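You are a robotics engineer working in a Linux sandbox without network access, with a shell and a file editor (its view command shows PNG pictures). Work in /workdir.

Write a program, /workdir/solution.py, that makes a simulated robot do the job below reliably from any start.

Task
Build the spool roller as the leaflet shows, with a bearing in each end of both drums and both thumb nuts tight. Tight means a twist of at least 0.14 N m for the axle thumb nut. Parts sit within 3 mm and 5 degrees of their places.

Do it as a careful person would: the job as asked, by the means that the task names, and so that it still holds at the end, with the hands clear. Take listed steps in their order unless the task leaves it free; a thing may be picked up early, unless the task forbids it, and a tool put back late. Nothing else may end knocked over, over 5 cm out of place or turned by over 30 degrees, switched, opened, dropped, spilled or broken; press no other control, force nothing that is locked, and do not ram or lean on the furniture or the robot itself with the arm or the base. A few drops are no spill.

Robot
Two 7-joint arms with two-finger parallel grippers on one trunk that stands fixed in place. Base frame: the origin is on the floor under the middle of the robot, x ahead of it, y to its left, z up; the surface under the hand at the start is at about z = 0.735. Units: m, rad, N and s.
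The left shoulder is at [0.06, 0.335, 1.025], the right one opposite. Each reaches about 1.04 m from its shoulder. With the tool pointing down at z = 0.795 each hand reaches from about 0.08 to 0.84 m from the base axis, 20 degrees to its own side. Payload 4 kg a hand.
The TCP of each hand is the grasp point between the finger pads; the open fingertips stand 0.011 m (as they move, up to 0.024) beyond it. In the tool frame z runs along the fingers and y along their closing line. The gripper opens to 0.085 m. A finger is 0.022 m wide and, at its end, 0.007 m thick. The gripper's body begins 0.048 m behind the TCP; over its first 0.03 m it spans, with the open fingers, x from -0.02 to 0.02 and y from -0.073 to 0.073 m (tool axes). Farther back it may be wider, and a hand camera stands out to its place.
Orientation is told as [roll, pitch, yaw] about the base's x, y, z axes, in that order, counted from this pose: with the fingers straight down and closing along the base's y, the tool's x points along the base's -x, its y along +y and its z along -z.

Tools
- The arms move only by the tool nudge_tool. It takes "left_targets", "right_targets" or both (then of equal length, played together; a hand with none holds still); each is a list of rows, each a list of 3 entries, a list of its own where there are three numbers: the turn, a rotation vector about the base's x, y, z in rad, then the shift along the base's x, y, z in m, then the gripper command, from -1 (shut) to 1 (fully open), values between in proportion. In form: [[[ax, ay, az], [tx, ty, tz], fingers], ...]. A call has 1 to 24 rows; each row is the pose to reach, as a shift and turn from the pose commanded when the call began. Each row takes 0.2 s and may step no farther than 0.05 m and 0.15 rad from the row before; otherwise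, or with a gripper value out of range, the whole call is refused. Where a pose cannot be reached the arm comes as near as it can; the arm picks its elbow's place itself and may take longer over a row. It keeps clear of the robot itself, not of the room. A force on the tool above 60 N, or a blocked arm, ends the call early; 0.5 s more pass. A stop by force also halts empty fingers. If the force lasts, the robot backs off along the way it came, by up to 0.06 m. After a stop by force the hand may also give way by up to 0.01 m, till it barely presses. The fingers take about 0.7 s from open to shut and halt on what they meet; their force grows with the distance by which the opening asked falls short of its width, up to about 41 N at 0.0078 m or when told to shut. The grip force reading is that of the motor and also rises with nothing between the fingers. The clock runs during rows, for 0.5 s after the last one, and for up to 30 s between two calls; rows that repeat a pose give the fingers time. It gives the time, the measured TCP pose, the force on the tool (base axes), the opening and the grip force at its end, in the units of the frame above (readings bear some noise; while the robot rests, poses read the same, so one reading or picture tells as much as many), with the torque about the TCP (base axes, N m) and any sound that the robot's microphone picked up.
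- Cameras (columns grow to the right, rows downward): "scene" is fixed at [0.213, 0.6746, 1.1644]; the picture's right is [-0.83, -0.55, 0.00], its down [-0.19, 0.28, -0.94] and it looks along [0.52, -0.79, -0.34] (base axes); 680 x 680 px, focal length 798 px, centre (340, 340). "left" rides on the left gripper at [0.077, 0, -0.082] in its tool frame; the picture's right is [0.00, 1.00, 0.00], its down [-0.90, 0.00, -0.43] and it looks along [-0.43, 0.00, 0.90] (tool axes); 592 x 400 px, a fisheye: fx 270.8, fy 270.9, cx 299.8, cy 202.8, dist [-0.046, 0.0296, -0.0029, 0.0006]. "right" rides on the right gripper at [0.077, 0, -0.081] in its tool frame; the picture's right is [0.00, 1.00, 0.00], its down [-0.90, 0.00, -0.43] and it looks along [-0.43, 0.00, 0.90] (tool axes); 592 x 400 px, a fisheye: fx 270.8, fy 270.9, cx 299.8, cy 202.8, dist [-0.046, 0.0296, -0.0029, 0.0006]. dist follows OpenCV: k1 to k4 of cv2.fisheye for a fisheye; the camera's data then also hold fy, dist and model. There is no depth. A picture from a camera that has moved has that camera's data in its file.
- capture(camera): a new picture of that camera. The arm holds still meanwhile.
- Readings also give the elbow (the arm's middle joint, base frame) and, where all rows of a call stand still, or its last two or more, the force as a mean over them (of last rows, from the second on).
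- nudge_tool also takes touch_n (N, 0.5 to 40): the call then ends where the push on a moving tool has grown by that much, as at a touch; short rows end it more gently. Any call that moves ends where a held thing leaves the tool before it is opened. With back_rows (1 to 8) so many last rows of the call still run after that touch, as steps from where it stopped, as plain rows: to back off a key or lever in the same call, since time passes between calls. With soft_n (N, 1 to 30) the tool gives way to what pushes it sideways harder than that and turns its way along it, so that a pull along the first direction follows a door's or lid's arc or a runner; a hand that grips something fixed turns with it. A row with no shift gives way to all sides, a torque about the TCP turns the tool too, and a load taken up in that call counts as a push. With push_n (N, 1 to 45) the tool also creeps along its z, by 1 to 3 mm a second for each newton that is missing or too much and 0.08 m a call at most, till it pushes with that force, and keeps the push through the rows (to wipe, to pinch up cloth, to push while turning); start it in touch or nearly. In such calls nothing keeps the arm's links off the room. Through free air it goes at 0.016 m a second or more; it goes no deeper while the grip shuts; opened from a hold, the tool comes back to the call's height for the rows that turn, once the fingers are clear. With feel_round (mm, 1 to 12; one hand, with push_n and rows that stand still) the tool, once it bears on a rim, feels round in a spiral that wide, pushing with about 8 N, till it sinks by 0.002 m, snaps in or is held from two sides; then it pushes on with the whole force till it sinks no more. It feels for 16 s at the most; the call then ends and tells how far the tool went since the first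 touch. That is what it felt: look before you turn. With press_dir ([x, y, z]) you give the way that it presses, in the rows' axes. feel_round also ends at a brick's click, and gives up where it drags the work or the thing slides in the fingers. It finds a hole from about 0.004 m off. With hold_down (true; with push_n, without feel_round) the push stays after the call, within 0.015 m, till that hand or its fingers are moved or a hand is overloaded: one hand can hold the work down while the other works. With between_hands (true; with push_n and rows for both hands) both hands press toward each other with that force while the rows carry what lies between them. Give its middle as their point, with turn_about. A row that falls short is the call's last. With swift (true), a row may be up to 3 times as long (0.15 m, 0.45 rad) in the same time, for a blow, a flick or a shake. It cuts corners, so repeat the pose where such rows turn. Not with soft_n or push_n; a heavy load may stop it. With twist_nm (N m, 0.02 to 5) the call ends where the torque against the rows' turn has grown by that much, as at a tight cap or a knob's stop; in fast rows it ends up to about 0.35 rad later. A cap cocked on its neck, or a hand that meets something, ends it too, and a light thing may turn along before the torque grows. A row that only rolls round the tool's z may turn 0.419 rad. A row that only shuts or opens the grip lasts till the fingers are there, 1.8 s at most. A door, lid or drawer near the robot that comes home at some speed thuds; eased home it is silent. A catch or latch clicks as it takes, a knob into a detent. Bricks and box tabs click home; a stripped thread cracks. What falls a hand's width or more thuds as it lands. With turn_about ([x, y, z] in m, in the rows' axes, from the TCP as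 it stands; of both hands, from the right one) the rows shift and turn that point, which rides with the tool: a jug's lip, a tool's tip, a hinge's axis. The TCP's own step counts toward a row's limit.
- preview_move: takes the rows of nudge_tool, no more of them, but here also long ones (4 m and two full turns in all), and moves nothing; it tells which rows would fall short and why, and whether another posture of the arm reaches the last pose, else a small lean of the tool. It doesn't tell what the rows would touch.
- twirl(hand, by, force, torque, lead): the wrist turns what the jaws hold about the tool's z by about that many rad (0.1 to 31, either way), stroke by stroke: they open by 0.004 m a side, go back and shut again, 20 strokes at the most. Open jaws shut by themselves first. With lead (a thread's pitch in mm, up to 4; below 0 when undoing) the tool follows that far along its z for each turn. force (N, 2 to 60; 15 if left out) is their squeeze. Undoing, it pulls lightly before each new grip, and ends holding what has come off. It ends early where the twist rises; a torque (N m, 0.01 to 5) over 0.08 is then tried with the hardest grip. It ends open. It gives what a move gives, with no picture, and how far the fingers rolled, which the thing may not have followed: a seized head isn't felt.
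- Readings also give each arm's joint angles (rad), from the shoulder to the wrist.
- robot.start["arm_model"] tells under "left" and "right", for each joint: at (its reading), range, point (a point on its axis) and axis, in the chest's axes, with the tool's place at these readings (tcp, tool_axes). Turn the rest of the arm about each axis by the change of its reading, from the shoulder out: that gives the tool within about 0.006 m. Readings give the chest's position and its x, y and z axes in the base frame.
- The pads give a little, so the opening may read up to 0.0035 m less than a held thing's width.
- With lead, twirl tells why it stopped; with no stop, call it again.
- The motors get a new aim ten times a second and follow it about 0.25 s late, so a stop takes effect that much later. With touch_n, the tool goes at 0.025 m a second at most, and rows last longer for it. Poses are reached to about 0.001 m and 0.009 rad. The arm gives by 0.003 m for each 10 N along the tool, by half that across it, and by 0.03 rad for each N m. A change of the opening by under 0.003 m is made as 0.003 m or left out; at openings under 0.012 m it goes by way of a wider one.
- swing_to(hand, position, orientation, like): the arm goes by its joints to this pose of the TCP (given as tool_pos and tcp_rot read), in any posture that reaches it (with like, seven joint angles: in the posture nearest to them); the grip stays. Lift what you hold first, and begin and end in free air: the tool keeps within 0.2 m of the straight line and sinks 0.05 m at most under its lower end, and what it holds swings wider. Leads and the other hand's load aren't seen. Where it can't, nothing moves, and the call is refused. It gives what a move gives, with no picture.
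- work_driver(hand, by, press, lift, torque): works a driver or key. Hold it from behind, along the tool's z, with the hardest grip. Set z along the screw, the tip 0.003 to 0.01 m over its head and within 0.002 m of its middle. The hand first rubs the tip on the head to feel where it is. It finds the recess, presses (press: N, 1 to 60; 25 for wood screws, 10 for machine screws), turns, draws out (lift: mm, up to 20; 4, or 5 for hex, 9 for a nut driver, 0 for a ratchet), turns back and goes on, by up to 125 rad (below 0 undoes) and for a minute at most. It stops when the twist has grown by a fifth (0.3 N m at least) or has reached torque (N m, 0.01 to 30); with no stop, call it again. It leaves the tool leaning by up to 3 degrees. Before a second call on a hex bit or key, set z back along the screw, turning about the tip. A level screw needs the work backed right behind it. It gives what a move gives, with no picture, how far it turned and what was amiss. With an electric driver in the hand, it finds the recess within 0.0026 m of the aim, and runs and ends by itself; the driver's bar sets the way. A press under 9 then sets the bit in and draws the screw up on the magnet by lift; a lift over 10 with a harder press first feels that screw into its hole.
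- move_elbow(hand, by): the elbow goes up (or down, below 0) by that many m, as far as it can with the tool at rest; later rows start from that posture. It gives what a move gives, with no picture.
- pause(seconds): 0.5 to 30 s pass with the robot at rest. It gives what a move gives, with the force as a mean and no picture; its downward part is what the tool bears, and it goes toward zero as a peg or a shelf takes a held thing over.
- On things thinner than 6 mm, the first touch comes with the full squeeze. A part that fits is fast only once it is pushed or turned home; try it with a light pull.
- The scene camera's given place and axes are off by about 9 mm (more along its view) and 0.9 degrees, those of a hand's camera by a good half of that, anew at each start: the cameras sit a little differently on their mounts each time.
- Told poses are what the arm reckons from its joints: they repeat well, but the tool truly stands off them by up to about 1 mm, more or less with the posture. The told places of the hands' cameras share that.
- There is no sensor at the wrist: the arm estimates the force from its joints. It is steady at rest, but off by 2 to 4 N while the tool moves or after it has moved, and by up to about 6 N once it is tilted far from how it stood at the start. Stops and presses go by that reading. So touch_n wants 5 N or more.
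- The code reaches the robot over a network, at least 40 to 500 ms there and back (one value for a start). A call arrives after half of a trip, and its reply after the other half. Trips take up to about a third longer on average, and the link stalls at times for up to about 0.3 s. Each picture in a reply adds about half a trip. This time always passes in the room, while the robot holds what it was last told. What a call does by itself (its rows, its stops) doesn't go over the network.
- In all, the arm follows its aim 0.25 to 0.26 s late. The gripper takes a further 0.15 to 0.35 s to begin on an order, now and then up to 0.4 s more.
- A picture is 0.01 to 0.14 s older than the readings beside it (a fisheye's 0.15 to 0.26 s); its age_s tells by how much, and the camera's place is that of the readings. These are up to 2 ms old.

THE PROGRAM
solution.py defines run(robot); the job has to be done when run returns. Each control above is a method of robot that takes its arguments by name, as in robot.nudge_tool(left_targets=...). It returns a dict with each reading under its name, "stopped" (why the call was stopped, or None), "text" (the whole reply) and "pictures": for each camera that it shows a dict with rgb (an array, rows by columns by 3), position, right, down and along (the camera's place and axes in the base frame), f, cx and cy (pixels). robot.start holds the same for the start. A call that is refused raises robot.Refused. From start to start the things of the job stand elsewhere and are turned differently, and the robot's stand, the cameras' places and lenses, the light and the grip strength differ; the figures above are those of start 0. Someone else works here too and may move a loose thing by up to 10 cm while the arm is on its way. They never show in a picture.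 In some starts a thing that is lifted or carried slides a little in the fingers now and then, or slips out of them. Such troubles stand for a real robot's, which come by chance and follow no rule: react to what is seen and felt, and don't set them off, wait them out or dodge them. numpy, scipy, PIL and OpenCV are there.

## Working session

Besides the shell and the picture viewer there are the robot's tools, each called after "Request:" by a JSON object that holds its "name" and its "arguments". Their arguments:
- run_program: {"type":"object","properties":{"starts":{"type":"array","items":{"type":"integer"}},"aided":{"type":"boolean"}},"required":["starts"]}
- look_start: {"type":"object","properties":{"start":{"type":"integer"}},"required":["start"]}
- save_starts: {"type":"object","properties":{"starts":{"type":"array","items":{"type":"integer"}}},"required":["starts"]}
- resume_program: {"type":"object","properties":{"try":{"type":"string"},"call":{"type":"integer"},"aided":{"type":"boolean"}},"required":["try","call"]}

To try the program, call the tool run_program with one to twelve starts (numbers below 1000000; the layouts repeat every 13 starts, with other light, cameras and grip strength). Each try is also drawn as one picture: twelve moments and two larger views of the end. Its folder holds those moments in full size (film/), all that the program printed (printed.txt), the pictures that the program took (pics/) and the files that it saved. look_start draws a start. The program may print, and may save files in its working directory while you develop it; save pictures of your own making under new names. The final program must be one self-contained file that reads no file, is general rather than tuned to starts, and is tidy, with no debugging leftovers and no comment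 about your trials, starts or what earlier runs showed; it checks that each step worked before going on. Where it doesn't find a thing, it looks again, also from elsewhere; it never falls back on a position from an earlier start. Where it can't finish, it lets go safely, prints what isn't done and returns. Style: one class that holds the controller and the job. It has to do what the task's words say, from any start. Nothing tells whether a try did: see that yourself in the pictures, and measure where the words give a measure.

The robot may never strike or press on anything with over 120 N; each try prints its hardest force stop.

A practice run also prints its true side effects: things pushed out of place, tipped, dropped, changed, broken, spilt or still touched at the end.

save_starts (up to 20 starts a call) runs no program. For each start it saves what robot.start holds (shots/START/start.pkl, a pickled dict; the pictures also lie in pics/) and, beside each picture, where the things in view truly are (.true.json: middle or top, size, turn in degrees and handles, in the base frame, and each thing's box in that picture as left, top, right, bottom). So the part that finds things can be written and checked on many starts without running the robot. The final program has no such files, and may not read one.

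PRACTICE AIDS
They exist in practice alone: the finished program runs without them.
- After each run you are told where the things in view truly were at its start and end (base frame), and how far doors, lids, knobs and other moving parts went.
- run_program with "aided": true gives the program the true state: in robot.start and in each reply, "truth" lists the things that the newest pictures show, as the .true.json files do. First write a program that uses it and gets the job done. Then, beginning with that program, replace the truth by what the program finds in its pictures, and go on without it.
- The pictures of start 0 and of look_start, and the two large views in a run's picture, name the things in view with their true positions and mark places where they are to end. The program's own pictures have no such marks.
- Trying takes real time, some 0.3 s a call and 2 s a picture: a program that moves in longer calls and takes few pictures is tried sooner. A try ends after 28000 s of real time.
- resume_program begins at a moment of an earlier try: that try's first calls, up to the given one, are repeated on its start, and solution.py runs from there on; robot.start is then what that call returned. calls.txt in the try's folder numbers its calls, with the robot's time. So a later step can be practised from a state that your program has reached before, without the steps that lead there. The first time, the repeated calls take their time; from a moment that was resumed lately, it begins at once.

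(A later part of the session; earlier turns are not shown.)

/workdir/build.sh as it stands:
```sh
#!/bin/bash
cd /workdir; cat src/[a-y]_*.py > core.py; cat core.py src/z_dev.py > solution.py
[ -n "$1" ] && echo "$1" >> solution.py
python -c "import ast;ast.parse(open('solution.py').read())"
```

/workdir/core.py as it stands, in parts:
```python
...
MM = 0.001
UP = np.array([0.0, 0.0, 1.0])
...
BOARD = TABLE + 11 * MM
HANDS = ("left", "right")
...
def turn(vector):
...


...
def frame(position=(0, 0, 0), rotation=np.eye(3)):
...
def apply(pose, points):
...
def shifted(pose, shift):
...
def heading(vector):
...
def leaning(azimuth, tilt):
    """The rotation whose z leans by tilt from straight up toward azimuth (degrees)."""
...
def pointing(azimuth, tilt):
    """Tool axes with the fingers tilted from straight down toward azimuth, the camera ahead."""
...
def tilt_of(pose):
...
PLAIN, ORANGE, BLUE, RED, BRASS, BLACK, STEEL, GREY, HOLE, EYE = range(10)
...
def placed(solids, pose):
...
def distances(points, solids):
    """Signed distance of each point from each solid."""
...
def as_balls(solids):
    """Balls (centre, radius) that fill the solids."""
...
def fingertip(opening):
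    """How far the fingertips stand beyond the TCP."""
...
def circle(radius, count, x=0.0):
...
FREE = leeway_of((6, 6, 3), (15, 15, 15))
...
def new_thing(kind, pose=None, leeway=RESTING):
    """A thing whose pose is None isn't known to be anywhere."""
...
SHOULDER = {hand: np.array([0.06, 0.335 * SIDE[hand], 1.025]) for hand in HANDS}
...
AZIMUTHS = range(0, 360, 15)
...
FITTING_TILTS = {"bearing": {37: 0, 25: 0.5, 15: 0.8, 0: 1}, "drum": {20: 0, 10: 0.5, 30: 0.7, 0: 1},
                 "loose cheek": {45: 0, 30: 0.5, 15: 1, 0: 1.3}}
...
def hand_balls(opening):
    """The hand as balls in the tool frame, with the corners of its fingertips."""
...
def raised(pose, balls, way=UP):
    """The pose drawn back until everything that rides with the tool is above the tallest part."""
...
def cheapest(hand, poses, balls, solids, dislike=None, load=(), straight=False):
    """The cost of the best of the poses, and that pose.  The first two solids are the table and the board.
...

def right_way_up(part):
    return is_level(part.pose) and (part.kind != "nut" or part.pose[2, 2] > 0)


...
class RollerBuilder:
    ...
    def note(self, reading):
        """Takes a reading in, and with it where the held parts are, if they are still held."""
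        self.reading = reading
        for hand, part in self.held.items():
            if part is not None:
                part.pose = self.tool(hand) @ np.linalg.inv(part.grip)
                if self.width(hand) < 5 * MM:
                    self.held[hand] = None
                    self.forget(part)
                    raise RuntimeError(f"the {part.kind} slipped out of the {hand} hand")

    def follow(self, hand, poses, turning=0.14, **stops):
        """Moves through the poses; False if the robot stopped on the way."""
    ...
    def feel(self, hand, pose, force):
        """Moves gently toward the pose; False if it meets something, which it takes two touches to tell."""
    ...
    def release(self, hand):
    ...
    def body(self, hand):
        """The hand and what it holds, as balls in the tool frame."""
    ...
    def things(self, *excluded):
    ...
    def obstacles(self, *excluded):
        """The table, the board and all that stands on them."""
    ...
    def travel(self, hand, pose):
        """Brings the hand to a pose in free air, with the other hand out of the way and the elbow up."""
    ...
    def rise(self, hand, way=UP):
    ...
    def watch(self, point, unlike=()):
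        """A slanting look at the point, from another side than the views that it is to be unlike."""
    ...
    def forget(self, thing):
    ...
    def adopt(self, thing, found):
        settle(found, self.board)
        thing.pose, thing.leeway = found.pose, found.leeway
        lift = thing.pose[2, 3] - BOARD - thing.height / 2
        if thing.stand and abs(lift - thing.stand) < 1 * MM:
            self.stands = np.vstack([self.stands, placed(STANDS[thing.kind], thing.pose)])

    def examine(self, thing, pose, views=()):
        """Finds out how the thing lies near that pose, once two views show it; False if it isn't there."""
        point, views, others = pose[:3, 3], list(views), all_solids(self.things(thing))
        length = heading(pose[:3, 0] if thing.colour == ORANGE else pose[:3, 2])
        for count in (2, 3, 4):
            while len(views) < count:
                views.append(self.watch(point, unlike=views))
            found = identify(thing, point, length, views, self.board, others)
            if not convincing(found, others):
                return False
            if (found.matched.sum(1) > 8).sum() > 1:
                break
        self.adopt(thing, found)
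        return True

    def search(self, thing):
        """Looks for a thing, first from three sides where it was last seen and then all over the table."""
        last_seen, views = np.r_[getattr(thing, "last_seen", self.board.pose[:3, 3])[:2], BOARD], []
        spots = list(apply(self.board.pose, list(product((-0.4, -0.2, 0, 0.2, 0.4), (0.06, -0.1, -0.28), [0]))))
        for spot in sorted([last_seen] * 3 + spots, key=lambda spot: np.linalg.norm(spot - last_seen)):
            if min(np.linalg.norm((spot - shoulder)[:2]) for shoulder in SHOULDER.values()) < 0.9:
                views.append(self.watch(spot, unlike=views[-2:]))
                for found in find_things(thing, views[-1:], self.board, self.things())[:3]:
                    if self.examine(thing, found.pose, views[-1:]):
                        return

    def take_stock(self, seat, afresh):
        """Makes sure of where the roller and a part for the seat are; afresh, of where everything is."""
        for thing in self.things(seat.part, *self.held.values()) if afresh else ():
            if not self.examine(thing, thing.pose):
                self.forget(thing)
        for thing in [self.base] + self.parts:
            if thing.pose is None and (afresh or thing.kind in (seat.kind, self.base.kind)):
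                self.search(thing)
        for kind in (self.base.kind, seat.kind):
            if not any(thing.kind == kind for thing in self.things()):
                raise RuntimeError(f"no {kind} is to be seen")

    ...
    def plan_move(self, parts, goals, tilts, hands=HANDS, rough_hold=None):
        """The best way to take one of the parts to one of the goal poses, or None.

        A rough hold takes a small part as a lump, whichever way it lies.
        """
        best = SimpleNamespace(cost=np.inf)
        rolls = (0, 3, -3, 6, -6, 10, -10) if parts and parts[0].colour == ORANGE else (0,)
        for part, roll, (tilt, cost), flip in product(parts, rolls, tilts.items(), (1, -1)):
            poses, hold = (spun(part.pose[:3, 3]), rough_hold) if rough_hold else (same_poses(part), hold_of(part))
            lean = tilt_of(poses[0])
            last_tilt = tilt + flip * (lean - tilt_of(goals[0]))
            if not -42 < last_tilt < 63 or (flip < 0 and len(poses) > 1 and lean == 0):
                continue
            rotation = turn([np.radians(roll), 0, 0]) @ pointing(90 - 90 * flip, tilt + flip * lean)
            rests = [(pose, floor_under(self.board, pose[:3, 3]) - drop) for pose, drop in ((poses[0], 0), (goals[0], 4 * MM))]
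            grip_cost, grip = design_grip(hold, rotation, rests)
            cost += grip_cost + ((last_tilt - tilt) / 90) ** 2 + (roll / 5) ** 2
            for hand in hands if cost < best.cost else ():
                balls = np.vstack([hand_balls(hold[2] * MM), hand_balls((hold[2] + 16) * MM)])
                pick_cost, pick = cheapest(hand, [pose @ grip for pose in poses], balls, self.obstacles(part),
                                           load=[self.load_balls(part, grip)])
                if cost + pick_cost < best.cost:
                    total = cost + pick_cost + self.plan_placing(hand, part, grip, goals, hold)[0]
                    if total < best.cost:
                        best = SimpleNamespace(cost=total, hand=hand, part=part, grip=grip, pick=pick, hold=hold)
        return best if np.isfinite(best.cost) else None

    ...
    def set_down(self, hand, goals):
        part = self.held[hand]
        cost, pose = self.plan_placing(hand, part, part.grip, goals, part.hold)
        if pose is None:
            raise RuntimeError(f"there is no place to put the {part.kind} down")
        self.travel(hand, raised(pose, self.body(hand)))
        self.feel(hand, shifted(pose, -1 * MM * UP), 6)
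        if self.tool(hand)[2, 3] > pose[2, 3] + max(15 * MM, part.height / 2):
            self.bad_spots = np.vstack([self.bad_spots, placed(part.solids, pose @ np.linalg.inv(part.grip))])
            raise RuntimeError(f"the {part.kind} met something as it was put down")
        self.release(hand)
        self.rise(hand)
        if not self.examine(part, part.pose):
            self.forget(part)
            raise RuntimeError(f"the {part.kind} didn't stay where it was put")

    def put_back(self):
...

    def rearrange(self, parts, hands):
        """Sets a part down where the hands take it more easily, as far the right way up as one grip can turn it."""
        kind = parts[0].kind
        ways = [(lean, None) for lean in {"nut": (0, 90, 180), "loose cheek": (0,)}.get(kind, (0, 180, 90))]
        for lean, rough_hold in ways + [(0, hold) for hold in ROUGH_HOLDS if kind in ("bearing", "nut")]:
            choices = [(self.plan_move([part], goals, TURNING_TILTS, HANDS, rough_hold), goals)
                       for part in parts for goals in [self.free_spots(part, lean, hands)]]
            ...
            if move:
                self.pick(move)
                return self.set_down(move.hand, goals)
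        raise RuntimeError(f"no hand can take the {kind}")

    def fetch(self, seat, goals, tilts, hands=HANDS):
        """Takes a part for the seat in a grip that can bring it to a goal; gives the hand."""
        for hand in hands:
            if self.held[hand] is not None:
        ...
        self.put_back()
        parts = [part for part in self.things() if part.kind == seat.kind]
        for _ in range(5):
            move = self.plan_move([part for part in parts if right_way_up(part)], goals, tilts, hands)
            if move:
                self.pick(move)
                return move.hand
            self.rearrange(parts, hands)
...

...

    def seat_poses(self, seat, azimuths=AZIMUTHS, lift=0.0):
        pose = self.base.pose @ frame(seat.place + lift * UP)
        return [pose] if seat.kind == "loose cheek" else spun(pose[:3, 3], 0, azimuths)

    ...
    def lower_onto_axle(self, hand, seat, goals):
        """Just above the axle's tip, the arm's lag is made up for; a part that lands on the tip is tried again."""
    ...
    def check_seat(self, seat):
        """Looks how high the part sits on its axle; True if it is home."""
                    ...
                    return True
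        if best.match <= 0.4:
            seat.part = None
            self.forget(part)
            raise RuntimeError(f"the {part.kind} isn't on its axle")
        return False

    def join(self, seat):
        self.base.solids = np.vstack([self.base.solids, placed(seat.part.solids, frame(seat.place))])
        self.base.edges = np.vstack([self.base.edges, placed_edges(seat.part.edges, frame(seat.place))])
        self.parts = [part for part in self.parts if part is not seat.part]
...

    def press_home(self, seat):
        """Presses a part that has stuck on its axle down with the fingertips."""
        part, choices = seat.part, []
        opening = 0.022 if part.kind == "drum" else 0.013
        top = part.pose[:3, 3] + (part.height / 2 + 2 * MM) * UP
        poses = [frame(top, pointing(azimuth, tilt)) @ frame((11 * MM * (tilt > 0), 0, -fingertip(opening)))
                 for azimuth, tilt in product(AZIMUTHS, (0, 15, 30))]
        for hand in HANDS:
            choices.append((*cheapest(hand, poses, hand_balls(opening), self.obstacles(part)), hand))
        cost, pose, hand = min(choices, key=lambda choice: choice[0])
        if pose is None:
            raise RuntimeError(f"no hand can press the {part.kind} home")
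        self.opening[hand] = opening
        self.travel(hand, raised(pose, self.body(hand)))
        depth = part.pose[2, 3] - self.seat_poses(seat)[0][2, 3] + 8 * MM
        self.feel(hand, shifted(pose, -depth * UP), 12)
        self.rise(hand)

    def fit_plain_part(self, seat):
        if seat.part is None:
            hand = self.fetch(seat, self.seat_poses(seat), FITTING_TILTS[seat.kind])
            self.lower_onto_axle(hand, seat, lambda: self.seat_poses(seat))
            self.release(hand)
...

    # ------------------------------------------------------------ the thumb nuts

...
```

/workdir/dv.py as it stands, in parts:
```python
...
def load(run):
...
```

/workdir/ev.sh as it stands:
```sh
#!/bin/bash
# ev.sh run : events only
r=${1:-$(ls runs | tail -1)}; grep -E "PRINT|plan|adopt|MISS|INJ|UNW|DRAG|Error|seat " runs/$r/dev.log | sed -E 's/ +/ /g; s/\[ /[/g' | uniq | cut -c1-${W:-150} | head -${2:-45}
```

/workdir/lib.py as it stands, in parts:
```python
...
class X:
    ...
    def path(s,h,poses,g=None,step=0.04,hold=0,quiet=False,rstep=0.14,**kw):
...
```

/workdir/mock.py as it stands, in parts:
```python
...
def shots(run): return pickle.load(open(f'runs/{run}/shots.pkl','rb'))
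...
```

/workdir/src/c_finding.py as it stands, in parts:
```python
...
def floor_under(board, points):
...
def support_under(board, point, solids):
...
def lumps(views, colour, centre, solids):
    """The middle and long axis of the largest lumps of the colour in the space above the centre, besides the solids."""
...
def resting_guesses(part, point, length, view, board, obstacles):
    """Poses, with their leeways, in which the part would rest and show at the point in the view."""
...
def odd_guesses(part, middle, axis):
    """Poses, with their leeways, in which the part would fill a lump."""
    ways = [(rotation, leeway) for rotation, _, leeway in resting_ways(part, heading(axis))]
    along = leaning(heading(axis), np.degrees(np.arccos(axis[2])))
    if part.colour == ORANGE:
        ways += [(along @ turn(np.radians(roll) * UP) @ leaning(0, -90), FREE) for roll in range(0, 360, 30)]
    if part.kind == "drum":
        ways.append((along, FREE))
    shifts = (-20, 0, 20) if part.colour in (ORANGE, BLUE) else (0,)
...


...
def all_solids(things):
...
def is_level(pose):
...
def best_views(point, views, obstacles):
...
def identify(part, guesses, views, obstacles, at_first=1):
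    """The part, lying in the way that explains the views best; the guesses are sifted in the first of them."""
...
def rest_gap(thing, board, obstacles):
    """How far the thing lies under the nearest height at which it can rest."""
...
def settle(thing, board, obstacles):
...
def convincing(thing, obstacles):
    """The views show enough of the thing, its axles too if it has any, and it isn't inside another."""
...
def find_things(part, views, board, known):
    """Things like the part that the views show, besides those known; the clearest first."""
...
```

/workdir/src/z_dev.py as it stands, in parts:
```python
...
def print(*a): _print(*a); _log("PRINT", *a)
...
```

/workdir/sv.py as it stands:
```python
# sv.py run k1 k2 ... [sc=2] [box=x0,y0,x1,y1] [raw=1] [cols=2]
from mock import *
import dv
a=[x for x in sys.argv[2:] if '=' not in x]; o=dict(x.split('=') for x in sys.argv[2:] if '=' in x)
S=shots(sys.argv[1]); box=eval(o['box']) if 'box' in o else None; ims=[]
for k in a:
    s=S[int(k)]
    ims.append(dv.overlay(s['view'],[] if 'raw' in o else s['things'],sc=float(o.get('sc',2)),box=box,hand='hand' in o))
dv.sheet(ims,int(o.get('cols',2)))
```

```bash
cd /workdir && cat slips.py; python slips.py 2>&1 | tail -40; cat dv.py; diff src_bak1/c_finding.py src/c_finding.py | grep '^<' 
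```

```text
import re,glob,sys
import numpy as np
for f in sorted(glob.glob('runs/*/dev.log')):
    L=open(f).read().split('\n')
    for i,l in enumerate(L):
        m=re.match(r'PRINT .*the (.*) slipped out',l)
        if not m: continue
        inj=any('INJECTED' in x for x in L[i-3:i])
        prev=L[i-1]
        hand=l.split('the ')[-1][0]
        ps=[x for x in L[max(0,i-8):i] if re.match(r'\s+[\d.]+ \S+\s+%s \['%hand,x)]
        if not ps: continue
        p=np.array(re.search(r'\[([^\]]*)\]',ps[-1]).group(1).split(),float)
        ad=[x for x in L[i:i+200] if 'adopt '+m.group(1) in x]
        s=''
        if ad:
            q=np.array(re.search(r'at \[([^\]]*)\]',ad[0]).group(1).split(),float)
            s='-> %s d %.0f %s'%(q,np.linalg.norm((q-p)[:2])*1e3,re.search(r'lean \S+',ad[0]).group(0))
        print(f[5:17],'INJ' if inj else 'nat',m.group(1),ps[-1].split()[1],p,s)
019_start20/ INJ bearing go [0.645  0.1325 0.8894] -> [0.6349 0.1326 0.7583] d 10 lean 89.5
019_start24/ INJ bearing go [0.6053 0.1651 0.8834] -> [0.5984 0.138  0.7495] d 28 lean 0.0
019_start24/ INJ bearing go [ 0.5841 -0.1654  0.8836] -> [ 0.5857 -0.1654  0.7565] d 2 lean 0.0
019_start24/ INJ drum go [0.7088 0.2474 0.9428] -> [0.713  0.2465 0.783 ] d 4 lean 0.0
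019_start24/ INJ drum go [ 0.6897 -0.1715  0.9408] -> [ 0.6934 -0.1702  0.783 ] d 4 lean 0.0
019_start24/ INJ bearing go [0.5733 0.0634 0.8854] -> [0.582  0.0707 0.7495] d 11 lean 0.0
019_start24/ INJ bearing go [ 0.5764 -0.0668  0.8866] -> [ 0.5817 -0.0776  0.7495] d 12 lean 0.0
019_start24/ INJ loose cheek go [ 0.5767 -0.0615  0.8846] -> [ 0.5808 -0.0496  0.7495] d 13 lean 0.0
019_start24/ INJ nut go [0.6003 0.4102 0.9806] -> [0.662  0.2514 0.753 ] d 170 lean 180.0
019_start24/ INJ nut go [0.5785 0.2216 0.8853] -> [0.5377 0.1995 0.753 ] d 46 lean 0.0
020_start17/ INJ bearing go [ 0.7338 -0.1836  0.8843] -> [ 0.7318 -0.1843  0.7495] d 2 lean 0.0
020_start17/ INJ bearing go [ 0.724  -0.1626  0.8859] -> [ 0.7313 -0.179   0.7495] d 18 lean 0.0
020_start17/ nat bearing rise [ 0.7328 -0.178   0.8584] -> [0.7448 0.1258 0.7565] d 304 lean 0.0
020_start17/ nat drum rise [ 0.5864 -0.293   0.9418] -> [ 0.6825 -0.1647  0.764 ] d 160 lean 90.0
020_start17/ nat drum set_down [0.6326 0.1541 0.7915] -> [0.6651 0.1021 0.764 ] d 61 lean 90.0
020_start17/ INJ bearing go [0.7557 0.0708 0.8857] -> [0.7656 0.0656 0.7565] d 11 lean 0.0
020_start17/ INJ bearing go [0.7293 0.0457 0.8862] -> [0.7383 0.0428 0.7495] d 9 lean 0.0
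020_start17/ INJ loose cheek go [ 0.6919 -0.0607  0.8861] -> [ 0.6684 -0.0563  0.7495] d 24 lean 0.0
020_start17/ INJ nut go [0.5761 0.0212 0.8872] -> [0.5819 0.0236 0.753 ] d 6 lean 0.0
020_start17/ nat nut rise [0.5825 0.0234 0.8519] -> [ 0.8423 -0.2043  0.753 ] d 345 lean 0.0
020_start17/ INJ nut go [0.6297 0.1149 0.8853] -> [0.6302 0.1169 0.753 ] d 2 lean 0.0
020_start17/ nat nut go [0.6006 0.41   0.9803] -> [0.2704 0.4269 0.742 ] d 331 lean 0.0
020_start18/ INJ bearing go [0.6431 0.1325 0.8842] -> [0.6426 0.1334 0.7495] d 1 lean 0.0
020_start18/ INJ bearing go [ 0.6423 -0.1101  0.884 ] -> [ 0.6636 -0.0953  0.7495] d 26 lean 0.0
020_start18/ INJ drum go [0.5835 0.215  0.9413] -> [0.587  0.2161 0.783 ] d 4 lean 0.0
020_start18/ INJ drum go [ 0.7502 -0.2103  0.9431] -> [ 0.7547 -0.2079  0.783 ] d 5 lean 0.0
020_start18/ INJ bearing go [ 0.6266 -0.107   0.8856] -> [ 0.634  -0.1144  0.7565] d 10 lean 0.0
020_start18/ INJ bearing go [ 0.6205 -0.0809  0.8851] -> [ 0.6294 -0.0796  0.7565] d 9 lean 0.0
020_start18/ INJ loose cheek go [0.6251 0.0534 0.8855] -> [0.6361 0.0407 0.7585] d 17 lean 0.0
020_start18/ INJ nut go [0.5906 0.2623 0.9344] -> [0.608  0.2524 0.7604] d 20 lean 87.6
020_start18/ INJ nut go [0.6198 0.2425 0.8885] -> [0.6297 0.2456 0.753 ] d 10 lean 180.0
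020_start20/ INJ bearing go [0.6347 0.1547 0.8841] -> [0.6345 0.155  0.7565] d 0 lean 0.0
020_start20/ INJ bearing go [ 0.6314 -0.0819  0.884 ] -> [ 0.629  -0.0704  0.7495] d 12 lean 0.0
020_start20/ INJ drum go [0.7546 0.2277 0.9417] -> [0.7585 0.2279 0.783 ] d 4 lean 0.0
020_start20/ nat drum rise [0.7554 0.2286 0.8806] -> [ 0.6511 -0.2467  0.783 ] d 487 lean 0.0
020_start20/ INJ drum go [0.4889 0.1643 0.9083] -> [0.5025 0.1241 0.753 ] d 42 lean 90.0
020_start20/ INJ bearing go [ 0.6515 -0.1632  0.8859] -> [ 0.6487 -0.1474  0.7495] d 16 lean 0.0
020_start20/ INJ bearing go [0.623  0.1515 0.8852] -> [0.6345 0.1547 0.7565] d 12 lean 0.0
020_start20/ INJ loose cheek go [0.7227 0.0398 0.8849] -> [0.7311 0.0269 0.7495] d 15 lean 0.0
023_start40/ INJ loose cheek go [0.6663 0.0333 0.8863] 
from core import *
import core,pickle,json,glob,time
from PIL import Image,ImageDraw
np.set_printoptions(suppress=True,precision=4,linewidth=200)
R0=np.diag([-1.,1,-1])
def tool(read,h): return frame(read[h+'_tool_pos'],Rotation.from_euler('xyz',read[h+'_tcp_rot']).as_matrix()@R0)
def mkview(cam,pic,read,mount=None):
    hands=np.vstack([placed(hand_solids(read[h+'_grip_width']),tool(read,h)) for h in HANDS])
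    T=camera_pose(pic)
    return SimpleNamespace(camera=cam,picture=pic,told=T,pose=T if mount is None else T@mount,hands=hands,read=read)
def load(run):
    L=pickle.load(open(run+'/log.pkl','rb')); V=[mkview(l['cam'],l['pic'],l['read']) for l in L]
    for h in HANDS:
        vs=[v for v in V if v.camera==h]
        if vs: rel=np.linalg.inv(tool(vs[0].read,h))@vs[0].told
        for v in vs: v.pose=v.told=tool(v.read,h)@rel
    return V,L
def truth(k):
    th={}
    for c in ['scene','left','right']:
        for t in json.load(open(f'/workdir/shots/{k%13}/pics/000_{c}.true.json'))['things']: th[(t['name'],tuple(t['centre']))]=t
    return list(th.values())
KIND={'drum bearing':'bearing','roller drum':'drum','axle thumb nut':'nut','loose cheek':'loose cheek','axle cheek':'axle cheek'}
def tthing(t):
    k=KIND[t['name']]; c=np.array(t['centre'],float); R=turn(UP*np.radians(t['yaw']))
    if 'cheek' in k: c=c+R[:,1]*0.004; c[2]=t['foot_top_z'][0]+0.0035
    if k=='bearing': c[2]=np.mean(t['foot_top_z'])
    return new_thing(k,frame(c,R))
def overlay(view,things,obst=None,sc=2,box=None,hand=False):
    im=cv2.resize(view.picture['rgb'],None,fx=sc,fy=sc,interpolation=cv2.INTER_CUBIC)
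    solids=np.vstack([view.hands]+[placed(t.solids,t.pose) for t in things]+([] if obst is None else [obst]))
    if hand:
        h,w=view.picture['rgb'].shape[:2]; g=np.stack(np.meshgrid(np.arange(0,w,2.),np.arange(0,h,2.)),-1)
        S=view.hands if obst is None else np.vstack([view.hands,obst])
        d=ray_depths(view.pose[:3,3],rays_through(view,g.reshape(-1,2)),S); m=np.where(np.isfinite(d.min(1)),d.argmin(1),-1).reshape(g.shape[:2])
        e=(m!=np.roll(m,1,0))|(m!=np.roll(m,1,1)); 
        for y,x in zip(*np.nonzero(e)): im[int(y*2*sc),int(x*2*sc)]=(0,255,255); 
    for t in things:
        P,A,C=seen_edges(view,placed_edges(t.edges,t.pose),solids)
        if len(P)<1: continue
        o,f,px=edge_offsets(view,P,A,C,2)
        for uv,oo,ff in zip(project(view,P),o,f):
            x,y=((uv+.5)*sc-.5).round().astype(int)
            im[max(y-1,0):y+1,max(x-1,0):x+1]=(0,255,0) if ff and abs(oo)<1 else (255,255,0) if ff else (255,0,255)
    if box is not None: im=im[int(box[1]*sc):int(box[3]*sc),int(box[0]*sc):int(box[2]*sc)]
    return im
def sheet(ims,cols,out='v/a.png'):
    h=max(i.shape[0] for i in ims); w=max(i.shape[1] for i in ims)
    W=np.zeros((h*((len(ims)+cols-1)//cols),w*cols,3),np.uint8)
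    for k,i in enumerate(ims): W[(k//cols)*h:(k//cols)*h+i.shape[0],(k%cols)*w:(k%cols)*w+i.shape[1]]=i
    Image.fromarray(W).save(out)
NONE=np.zeros((0,17))
HM=np.diag(np.r_[[.005]*3,[.008]*3])
< def identify(part, point, length, views, board, obstacles):
<     """The part, lying in the way that explains best what the views show at the point."""
<     views = sorted(views, key=remoteness)[:4]
<     sight, long = point - views[0].pose[:3, 3], part.colour == ORANGE
<     reach = max(4, round((12 if long else 6) * MM * views[0].picture["f"] / np.linalg.norm(sight)))
<     floors = set(floor_under(board, point + circle(15 * MM + part.height / 2, 8)[0]))
<     trials = []
<     for (rotation, height, leeway), floor in product(resting_ways(part, length), floors):
<         middle = on_level(views[0], unit(sight)[None], floor + height)[0]
<         offsets = np.outer((-20, 20), rotation[:, 0]) if long else circle(7, 5 * (leeway is LEVEL))[0]
<         for offset in [0, *offsets]:
<             trials.append(copy_of(part, pose=frame(middle + offset * MM, rotation), leeway=leeway))
<             fit(trials[-1:], views[:1], obstacles, (reach, reach // 2, 3, 2))
<     return max((trial for trial in trials if trial.leeway is LEVEL or not is_level(trial.pose)), key=evidence)
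< def settle(thing, board):
<     """Puts a level thing at the nearest height at which it can rest."""
<     if thing.leeway is LEVEL:
<         rest = floor_under(board, thing.pose[:3, 3]) + (thing.height / 2 if is_level(thing.pose) else thing.radius)
<         gap = min(rest - thing.pose[2, 3], rest + thing.stand - thing.pose[2, 3], key=abs)
<         thing.pose, thing.leeway = shifted(thing.pose, gap * UP * (abs(gap) < 20 * MM)), RESTING
<             thing = identify(part, point, length, views, board, obstacles)
<                     settle(thing, board)
```

```bash
cd /workdir && ./ev.sh 023_start40 60; ls runs/023_start40 runs/023_start40/film | head -50
```

```text
 plan 0.4s to lean 0 loose cheek left cost 3.80 [0.788 0.0328 0.7737] az -90 tilt 45 point [-1.5 0. 20. ]
 INJECTED DROP at [0.6471 0.0412 0.8858] az -90 tilt 45 share 0.78
PRINT loose cheek: the loose cheek slipped out of the left hand
PRINT loose cheek: no loose cheek is to be seen
 UNWIND left [1.381, 0.572, 0.668, 1.995, -2.618, -0.278, 1.792]
 UNWOUND [0.4699 0.2994 1.1498] az 0 tilt 0 [0.056, 0.236, -0.024, 1.257, 0.007, 1.651, -0.079] None
 adopt nut match 0.92 at [0.5911 -0.098 0.753 ] lean 0.0 yaw -4.5 TRUE err [0.1 0. 0. ] tilt 0 yaw -4.0
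 adopt nut match 0.81 at [0.5466 0.0966 0.7467] lean 52.4 yaw -176.0 TRUE err [0.6 -0.4 0.7] tilt 50 yaw 113.0
 UNWIND left [-0.834, 0.88, -1.157, 1.648, -2.175, -0.965, 2.735]
 UNWOUND [0.4696 0.2998 1.1501] az -0 tilt -0 [0.042, 0.237, -0.038, 1.253, 0.007, 1.655, -0.075] None
 adopt axle cheek match 0.51 at [0.6701 0.0197 0.7495] lean 0.0 yaw -89.7 TRUE err [1.1 -0.4 -0. ] tilt 0 yaw -90.0
PRINT loose cheek: no loose cheek is to be seen
 UNWIND left [-0.785, 0.798, -1.004, 1.651, -2.328, -0.862, 2.848]
 UNWOUND [0.4701 0.3001 1.1499] az 0 tilt 0 [0.04, 0.236, -0.038, 1.255, 0.009, 1.651, -0.079] None
PRINT loose cheek: no loose cheek is to be seen
 UNWIND left [-0.785, 0.792, -1.004, 1.658, -2.321, -0.857, 2.845]
 UNWOUND [0.4704 0.3001 1.1499] az -0 tilt -0 [0.016, 0.239, -0.068, 1.251, 0.01, 1.653, -0.08] None
PRINT loose cheek: no loose cheek is to be seen
 UNWIND left [-0.747, 0.757, -0.923, 1.655, -2.396, -0.824, 2.894]
 UNWOUND [0.4701 0.3004 1.1496] az 0 tilt -0 [0.031, 0.239, -0.049, 1.251, 0.009, 1.655, -0.08] None
 adopt nut match 0.94 at [0.5914 -0.0983 0.753 ] lean 0.0 yaw -3.5 TRUE err [0.4 -0.3 0. ] tilt 0 yaw -4.0
 adopt nut match 0.80 at [0.5468 0.0966 0.7465] lean 52.5 yaw -178.4 TRUE err [0.8 -0.4 0.5] tilt 50 yaw 113.0
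 adopt axle cheek match 0.51 at [0.6699 0.0197 0.7495] lean 0.0 yaw -89.8 TRUE err [0.9 -0.3 -0. ] tilt 0 yaw -90.0
PRINT loose cheek: no loose cheek is to be seen
 UNWIND left [-0.791, 0.805, -1.016, 1.648, -2.318, -0.873, 2.848]
 UNWOUND [0.4697 0.3 1.1502] az 0 tilt -0 [0.037, 0.236, -0.049, 1.253, 0.012, 1.655, -0.084] None
PRINT loose cheek: no loose cheek is to be seen
 UNWIND left [-0.777, 0.787, -0.99, 1.655, -2.335, -0.853, 2.859]
 UNWOUND [0.4698 0.3004 1.1498] az 0 tilt 0 [0.024, 0.234, -0.061, 1.258, 0.014, 1.646, -0.084] None
PRINT loose cheek: no loose cheek is to be seen
 UNWIND left [-0.735, 0.747, -0.899, 1.658, -2.416, -0.808, 2.901]
 UNWOUND [0.4703 0.3003 1.1494] az -0 tilt -0 [0.047, 0.236, -0.024, 1.255, 0.0, 1.651, -0.068] None
 adopt nut match 0.94 at [0.591 -0.0982 0.753 ] lean 0.0 yaw 3.2 TRUE err [-0. -0.2 0. ] tilt 0 yaw -4.0
 adopt nut match 0.80 at [0.5467 0.0969 0.7467] lean 52.3 yaw 174.8 TRUE err [0.7 -0.1 0.7] tilt 50 yaw 113.0
 adopt axle cheek match 0.54 at [0.67 0.0197 0.7495] lean 0.0 yaw -89.7 TRUE err [1. -0.4 -0. ] tilt 0 yaw -90.0
 UNWIND left [1.021, 0.862, 1.286, 1.993, 1.925, -0.471, -2.772]
 UNWOUND [0.4704 0.3006 1.1497] az 0 tilt 0 [0.089, 0.234, 0.023, 1.257, 0.0, 1.649, -0.07] None
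PRINT loose cheek: no loose cheek is to be seen
 UNWIND left [-0.771, 0.782, -0.981, 1.651, -2.339, -0.855, 2.855]
 UNWOUND [0.4705 0.3009 1.1496] az -0 tilt 0 [0.016, 0.237, -0.07, 1.255, 0.014, 1.649, -0.079] None
PRINT loose cheek: no loose cheek is to be seen
 UNWIND left [-0.775, 0.789, -0.984, 1.649, -2.344, -0.859, 2.864]
 UNWOUND [0.4702 0.3001 1.1498] az -0 tilt 0 [0.052, 0.234, -0.024, 1.257, 0.007, 1.649, -0.072] None
PRINT loose cheek: no loose cheek is to be seen
 UNWIND left [1.395, 0.578, 0.691, 2.002, -2.634, -0.265, 1.805]
 UNWOUND [0.4702 0.2997 1.1499] az 0 tilt 0 [0.099, 0.234, 0.037, 1.257, -0.005, 1.651, -0.066] None
 adopt nut match 0.93 at [0.5915 -0.0982 0.753 ] lean 0.0 yaw -1.8 TRUE err [0.5 -0.2 0. ] tilt 0 yaw -4.0
 adopt nut match 0.81 at [0.5465 0.0966 0.7465] lean 52.9 yaw 147.1 TRUE err [0.5 -0.4 0.5] tilt 50 yaw 113.0
 UNWIND left [-0.831, 0.874, -1.147, 1.646, -2.185, -0.958, 2.749]
 UNWOUND [0.4702 0.2996 1.1503] az -0 tilt 0 [0.058, 0.234, -0.014, 1.255, 0.0, 1.651, -0.068] None
 UNWIND left [-0.752, 1.344, -1.679, 1.854, -1.766, -0.969, 3.058]
 UNWOUND [0.4705 0.3008 1.15 ] az -0 tilt 0 [0.028, 0.236, -0.051, 1.255, 0.009, 1.651, -0.072] None
 adopt axle cheek match 0.54 at [0.67 0.0197 0.7495] lean 0.0 yaw -89.7 TRUE err [1. -0.4 -0. ] tilt 0 yaw -90.0
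PRINT loose cheek: no loose cheek is to be seen
PRINT gave up on the loose cheek
 UNWIND left [-0.77, 0.785, -0.979, 1.646, -2.351, -0.859, 2.864]
 UNWOUND [0.4696 0.2998 1.1503] az -0 tilt -0 [0.059, 0.236, -0.014, 1.253, 0.002, 1.655, -0.07] None
PRINT Not done: loose cheek, thumb nut 1, thumb nut 2
runs/023_start40:
calls.txt
dev.log
film
film.png
pics
printed.txt
shots.pkl
solution.py

runs/023_start40/film:
00_0s.png
01_53s.png
02_136s.png
03_273s.png
04_428s.png
05_659s.png
06_909s.png
07_1138s.png
08_1407s.png
09_1937s.png
10_2391s.png
11_2828s.png
```

```bash
cd /workdir && cp -r src src_wip0 && python - <<'E'
import pickle
import sys
sys.path.insert(0,'/workdir')
import numpy as np
S=pickle.load(open('runs/023_start40/shots.pkl','rb'))
print(len(S))
for k in range(0,14):
    s=S[k]; t=[t for t in (s['truth'] or []) if t['name']=='loose cheek']
    print(k,s['hand'],np.round(s['tool'][:3,3],3),[ (x['centre'],x['yaw'],x['tilt']) for x in t])
E
python sv.py 023_start40 3 4 5 6 raw=1 sc=1.5
```

```text
315
0 left [0.788 0.033 0.886] [([0.786, 0.02, 0.758], -90.0, 0)]
1 left [0.788 0.034 0.809] [([0.786, 0.02, 0.758], -90.0, 0)]
2 left [0.627 0.05  0.886] [([0.626, 0.036, 0.87], -90.0, 1)]
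3 right [ 0.579 -0.136  0.896] [([0.665, 0.02, 0.835], -89.0, 4)]
4 left [0.489 0.022 0.896] [([0.665, 0.02, 0.835], -89.0, 4)]
5 left [0.579 0.176 0.897] [([0.665, 0.02, 0.835], -89.0, 4)]
6 left [ 0.531 -0.056  0.896] [([0.665, 0.02, 0.835], -89.0, 4)]
7 right [ 0.559 -0.155  0.896] [([0.665, 0.02, 0.835], -89.0, 4)]
8 right [ 0.765 -0.161  0.896] [([0.665, 0.02, 0.835], -89.0, 4)]
9 right [0.478 0.091 0.896] [([0.665, 0.02, 0.835], -89.0, 4)]
10 right [ 0.515 -0.336  0.896] [([0.665, 0.02, 0.835], -89.0, 4)]
11 left [0.637 0.345 0.897] [([0.665, 0.02, 0.835], -89.0, 4)]
12 left [ 0.638 -0.053  0.897] [([0.665, 0.02, 0.835], -89.0, 4)]
13 right [ 0.472 -0.156  0.896] [([0.665, 0.02, 0.835], -89.0, 4)]
```

View /workdir/v/a.png

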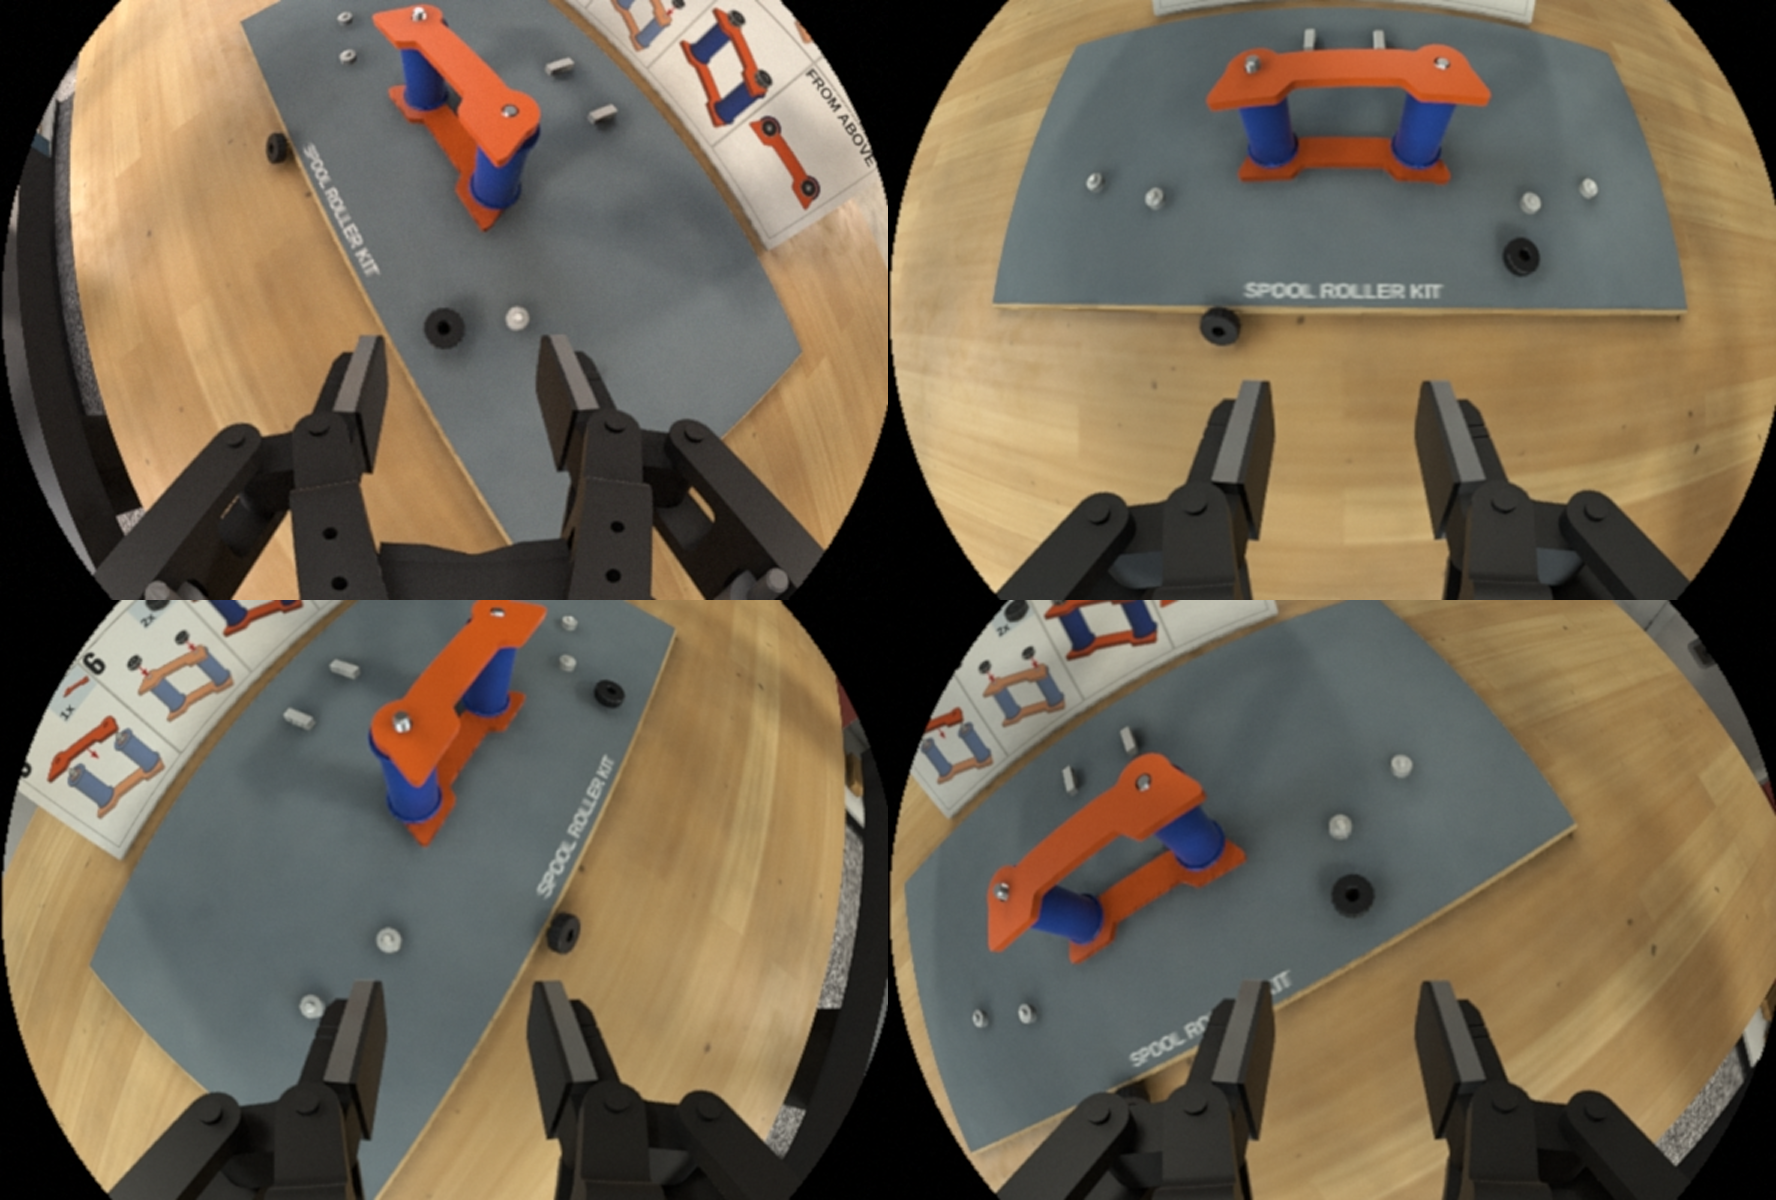

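```bash
cd /workdir && python - <<'E'
import re
def sub(path, old, new):
    s=open(path).read(); assert s.count(old)==1,(path,old,s.count(old)); open(path,'w').write(s.replace(old,new))
B='src/e_builder.py'; C='src/c_finding.py'; D='src/d_planning.py'

sub(C,'''    along = leaning(heading(axis), np.degrees(np.arccos(axis[2])))
    if part.colour == ORANGE:
        ways += [(along @ turn(np.radians(roll) * UP) @ leaning(0, -90), FREE) for roll in range(0, 360, 30)]
''','''    along = leaning(heading(axis), np.degrees(np.arccos(axis[2])))
    if part.colour == ORANGE:
        ways += [(along @ leaning(roll, -90) @ leaning(flip, 0), FREE)
                 for roll, flip in product(range(-90, 91, 30), (0, 180))]
''')

sub(B,'''                    self.held[hand] = None
                    self.forget(part)
                    raise RuntimeError(f"the {part.kind} slipped out of the {hand} hand")
''','''                    self.held[hand], seat = None, self.next_seat()
                    if np.linalg.norm((part.pose - self.seat_poses(seat)[0])[:2, 3]) < 30 * MM:
                        seat.part = part
                    else:
                        self.forget(part)
                    raise RuntimeError(f"the {part.kind} slipped out of the {hand} hand")
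''')
sub(B,'''        """Takes a reading in, and with it where the held parts are, if they are still held."""''',
'''        """Takes a reading in, and with it where the held parts are; one that slips out may land on its seat."""''')
sub(B,'''        settle(found, self.board)
''','''        settle(found, self.board, all_solids(self.things(thing)))
''')
sub(B,'''            found = identify(thing, point, length, views, self.board, others)
            if not convincing(found, others):
''','''            best = best_views(point, views, others)
            guesses = resting_guesses(thing, point, length, best[0], self.board, others) + [(pose, FREE)]
            found = identify(thing, guesses, best, others)
            if not convincing(found, others):
''')
s=open(B).read()
a=s.index('    def search(self, thing):'); b=s.index('    def take_stock')
s=s[:a]+'''    def search_at(self, thing, spot, count):
        """Looks for a thing at a spot; from several sides, it is also found where it leans or lies on others."""
        views, others = [], all_solids(self.things())
        for _ in range(count):
            views.append(self.watch(spot, unlike=views))
            for found in find_things(thing, views[-1:], self.board, self.things())[:3]:
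                if self.examine(thing, found.pose, views[-1:]):
                    return
        for middle, axis in lumps(views, thing.colour, spot, others) if count > 1 else ():
            found = identify(thing, odd_guesses(thing, middle, axis), best_views(middle, views, others), others, count)
            if convincing(found, others):
                return self.adopt(thing, found)

    def search(self, thing):
        """Looks for a thing where it was last seen, then all over the table, then round the roller."""
        last_seen = np.r_[getattr(thing, "last_seen", self.board.pose[:3, 3])[:2], BOARD]
        spots = apply(self.board.pose, list(product((-0.4, -0.2, 0, 0.2, 0.4), (0.06, -0.1, -0.28), [0])))
        stops = [(last_seen, 3)] + [(spot, 1) for spot in sorted(spots, key=lambda s: np.linalg.norm(s - last_seen))]
        for spot, count in stops + [(roller.pose[:3, 3], 4) for roller in self.things(*self.parts)]:
            if thing.pose is None and min(np.linalg.norm((spot - SHOULDER[hand])[:2]) for hand in HANDS) < 0.9:
                self.search_at(thing, spot, count)

'''+s[b:]
open(B,'w').write(s)

sub(B,'''            lean = tilt_of(poses[0])
''','''            lean = tilt_of(poses[0]) if len(poses) > 1 else 0
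''')
sub(B,'''            rests = [(pose, floor_under(self.board, pose[:3, 3]) - drop) for pose, drop in ((poses[0], 0), (goals[0], 4 * MM))]
''','''            rests = [(poses[0], support_under(self.board, poses[0][:3, 3], all_solids(self.things(part)))),
                     (goals[0], floor_under(self.board, goals[0][:3, 3]) - 4 * MM)]
''')
sub(B,'''        raise RuntimeError(f"no hand can take the {kind}")
''','''        self.drag_clear(parts[0])
''')
sub(B,'''    def rearrange(self, parts, hands):
''','''    def poise_fingertips(self, part, opening, solids, tilts=(0, 15, 30)):
        """Brings the fingertips of one hand over the part's top; gives the hand and its pose just above that top."""
        balls = as_balls(placed(part.solids, part.pose))
        top = np.r_[part.pose[:2, 3], (balls[:, 2] + balls[:, 3]).max() + 2 * MM]
        poses = [frame(top, pointing(azimuth, tilt)) @ frame((11 * MM * np.sign(tilt), 0, -fingertip(opening)))
                 for azimuth, tilt in product(AZIMUTHS, tilts)]
        cost, pose, hand = min(((*cheapest(hand, poses, hand_balls(opening), solids), hand) for hand in HANDS),
                               key=lambda choice: choice[0])
        if pose is None:
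            raise RuntimeError(f"no hand can reach the {part.kind}")
        self.opening[hand] = opening
        self.travel(hand, raised(pose, self.body(hand)))
        return hand, pose

    def drag_clear(self, part):
        """Presses lightly on a part that no hand can take, and slides it toward more room."""
        def merit(shift):
            room = [(distances(balls[:, :3] + share * shift, solids[2:]) - balls[:, 3:]).min() for share in (0.3, 0.6, 1)]
            return min(room[2], 0.06) + 10 * min(*room, 0) - 0.3 * np.linalg.norm(part.pose[:2, 3] + shift[:2] - (0.55, 0))

        balls, solids = as_balls(placed(part.solids, part.pose)), self.obstacles(part)
        shift = max(circle(50 * MM, 24)[0], key=merit)
        swept = np.vstack([solids] + [placed(solids[2:], frame(-share * shift)) for share in (0.5, 1)])
        hand, pose = self.poise_fingertips(part, 0.002, swept, (0, 15, -15, 30, -30, 45))
        self.feel(hand, shifted(pose, -8 * MM * UP), 6)
        self.follow(hand, [shifted(self.aim[hand], shift * share - 1.5 * MM * UP) for share in np.linspace(0, 1, 11)])
        self.rise(hand)
        self.find_again(part, shifted(part.pose, shift))

    def rearrange(self, parts, hands):
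''')
sub(B,'''        if not self.examine(part, part.pose):
            self.forget(part)
            raise RuntimeError(f"the {part.kind} didn't stay where it was put")
''','''        self.find_again(part, part.pose)
''')
sub(B,'''            if not self.examine(part, part.pose):
                self.forget(part)
                raise RuntimeError("a nut is no longer where it was")
''','''            self.find_again(part, part.pose)
''')
sub(B,'''    def search_at(self, thing, spot, count):
''','''    def find_again(self, thing, pose):
        if not self.examine(thing, pose):
            self.forget(thing)
            raise RuntimeError(f"the {thing.kind} isn't where it was left")

    def search_at(self, thing, spot, count):
''')
sub(B,'''        parts = [part for part in self.things() if part.kind == seat.kind]
        for _ in range(5):
            move = self.plan_move([part for part in parts if right_way_up(part)], goals, tilts, hands)
''','''        parts = [part for part in self.things() if part.kind == seat.kind]
        roller = all_solids([self.base])
        parts = [part for part in parts if distances(part.pose[None, :3, 3], roller).min() < 30 * MM] or parts
        for _ in range(6):
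            move = self.plan_move(list(filter(self.lies_ready, parts)), goals, tilts, hands)
''')
sub(B,'''    def fetch(self, seat, goals, tilts, hands=HANDS):
        """Takes a part for the seat in a grip that can bring it to a goal; gives the hand."""
''','''    def lies_ready(self, part):
        return (is_level(part.pose) and (part.kind != "nut" or part.pose[2, 2] > 0)
                and abs(rest_gap(part, self.board, all_solids(self.things(part)))) < 3 * MM)

    def fetch(self, seat, goals, tilts, hands=HANDS):
        """Takes a part for the seat, first any that is in the way, in a grip that can bring it to a goal."""
''')
s=open(D).read(); a=s.index('\n\ndef right_way_up'); open(D,'w').write(s[:a])

s=open(B).read()
a=s.index('    def press_home(self, seat):'); b=s.index('    # ------------------------------------------------------------ the thumb nuts')
s=s[:a]+'''    def press_home(self, seat):
        """Presses a part that has stuck on its axle down with the fingertips."""
        part = seat.part
        hand, pose = self.poise_fingertips(part, 0.022 if part.kind == "drum" else 0.013, self.obstacles(part))
        depth = part.pose[2, 3] - self.seat_poses(seat)[0][2, 3] + 8 * MM
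        self.feel(hand, shifted(pose, -depth * UP), 12)
        self.rise(hand)

    def fit_plain_part(self, seat):
        if seat.part is None:
            hand = self.fetch(seat, self.seat_poses(seat), FITTING_TILTS[seat.kind])
            self.lower_onto_axle(hand, seat, lambda: self.seat_poses(seat))
            self.release(hand)
            self.rise(hand)
        for may_press in (True, True, False):
            if self.check_seat(seat):
                return
            if may_press:
                self.press_home(seat)
        self.unseat(seat, "sticks on its axle")

'''+s[b:]
open(B,'w').write(s)
sub(B,'''        if best.match <= 0.4:
            seat.part = None
            self.forget(part)
            raise RuntimeError(f"the {part.kind} isn't on its axle")
        return False
''','''        if best.match <= 0.4:
            self.unseat(seat, "isn't on its axle")
        return False

    def unseat(self, seat, why):
        self.forget(seat.part)
        seat.part = None
        raise RuntimeError(f"the {seat.kind} {why}")
''')
sub(B,'''    def seat_poses(self, seat, azimuths=AZIMUTHS, lift=0.0):
''','''    def next_seat(self):
        return next(seat for seat in self.seats if not seat.done)

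    def seat_poses(self, seat, azimuths=AZIMUTHS, lift=0.0):
''')
E
grep -n "right_way_up" src/*.py; ./build.sh; python -m pyflakes core.py 2>/dev/null | head
```

```text
(no output)
```

```bash
cd /workdir && python - <<'E'
def sub(path, old, new):
    s=open(path).read(); assert s.count(old)==1,(path,old,s.count(old)); open(path,'w').write(s.replace(old,new))
B='src/e_builder.py'
sub(B,'''                    self.held[hand], seat = None, self.next_seat()
                    if np.linalg.norm((part.pose - self.seat_poses(seat)[0])[:2, 3]) < 30 * MM:
                        seat.part = part
                    else:
                        self.forget(part)
                    raise RuntimeError(f"the {part.kind} slipped out of the {hand} hand")
''','''                    self.lose(hand)

    def lose(self, hand):
        """A part that slips out above its seat may have landed on it; any other has to be looked for."""
        part, self.held[hand] = self.held[hand], None
        seat = next(seat for seat in self.seats if not seat.done)
        if self.base.pose is not None and np.hypot(*(part.pose[:3, 3] - apply(self.base.pose, seat.place))[:2]) < 30 * MM:
            seat.part = part
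        else:
            self.forget(part)
        raise RuntimeError(f"the {part.kind} slipped out of the {hand} hand")
''')
sub(B,'''        """Takes a reading in, and with it where the held parts are; one that slips out may land on its seat."""''','''        """Takes a reading in, and with it where the held parts are, if they are still held."""''')
sub(B,'''    def next_seat(self):
        return next(seat for seat in self.seats if not seat.done)

''','')
E
./build.sh; cat > t33.py <<'E'
from mock import *
import time, dv
S=shots('023_start40')
for ks in ([3,4,5],[4,5,6],[6,7,8]):
    views=[S[k]['view'] for k in ks]; things=[t for t in S[ks[0]]['things']]
    others=all_solids(things); t=time.process_time()
    L=list(lumps(views,ORANGE,np.array([0.666,0.02,BOARD]),others)); print(time.process_time()-t,L)
    for m,a in L:
        th=new_thing('loose cheek'); t=time.process_time()
        f=identify(th,odd_guesses(th,m,a),best_views(m,views,others),others,3)
        print(' ',f.pose[:3,3],tilt_of(f.pose),heading(f.pose[:3,0]),f.match,f.leeway is FREE,convincing(f,others),time.process_time()-t)
E
python t33.py
```

```text
2.5358583589999997 [(array([0.6748, 0.019 , 0.824 ]), array([ 0.2027,  0.933 , -0.2973])), (array([ 0.6511, -0.0184,  0.7595]), array([ 0.1226, -0.9057, -0.4058])), (array([0.6838, 0.0179, 0.7462]), array([ 0.0515,  0.9958, -0.0761]))]
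  [0.6696 0.0212 0.8358] 0.008230422461101198 -87.77083830479316 0.7990302036972589 False True 2.560605983
  [0.6593 0.0094 0.7626] 52.08949340098165 93.76306140174896 0.45123139943709384 True False 2.4565496920000003
  [0.6703 0.0203 0.7492] 0.0007496385435787925 -89.83104730738357 0.8713910411898658 False False 2.1849291619999995
2.5559969900000006 [(array([0.6762, 0.0165, 0.8213]), array([ 0.3947, -0.7774, -0.4898])), (array([0.6819, 0.0056, 0.7481]), array([ 0.2152, -0.9119, -0.3494])), (array([ 0.6534, -0.0098,  0.7503]), array([-0.3415,  0.4053,  0.848 ]))]
  [0.6698 0.0205 0.8351] 0.008299723767388686 -87.55152770819588 0.809717761703318 False True 1.528166443
  [0.6704 0.0202 0.749 ] 0.0007749584448552201 -89.83231515938279 0.9220826899429 False False 1.199488087999999
  [0.6714 0.0158 0.7466] 0.00042510383532534505 -89.80191855070974 0.6797186044257714 False False 1.2359360509999995
1.9477488209999976 [(array([0.6653, 0.0178, 0.8274]), array([-0.059 ,  0.989 , -0.1354])), (array([ 0.642, -0.016,  0.857]), array([0., 0., 1.]))]
  [0.6695 0.02   0.8358] 3.5609573035033093 -89.4241509136803 0.9355033336257351 True True 1.3392848510000022
  [ 0.6362 -0.0265  0.8329] 98.83655831564907 -171.00317365324796 0.17855355801799136 True False 1.3336509379999981
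```

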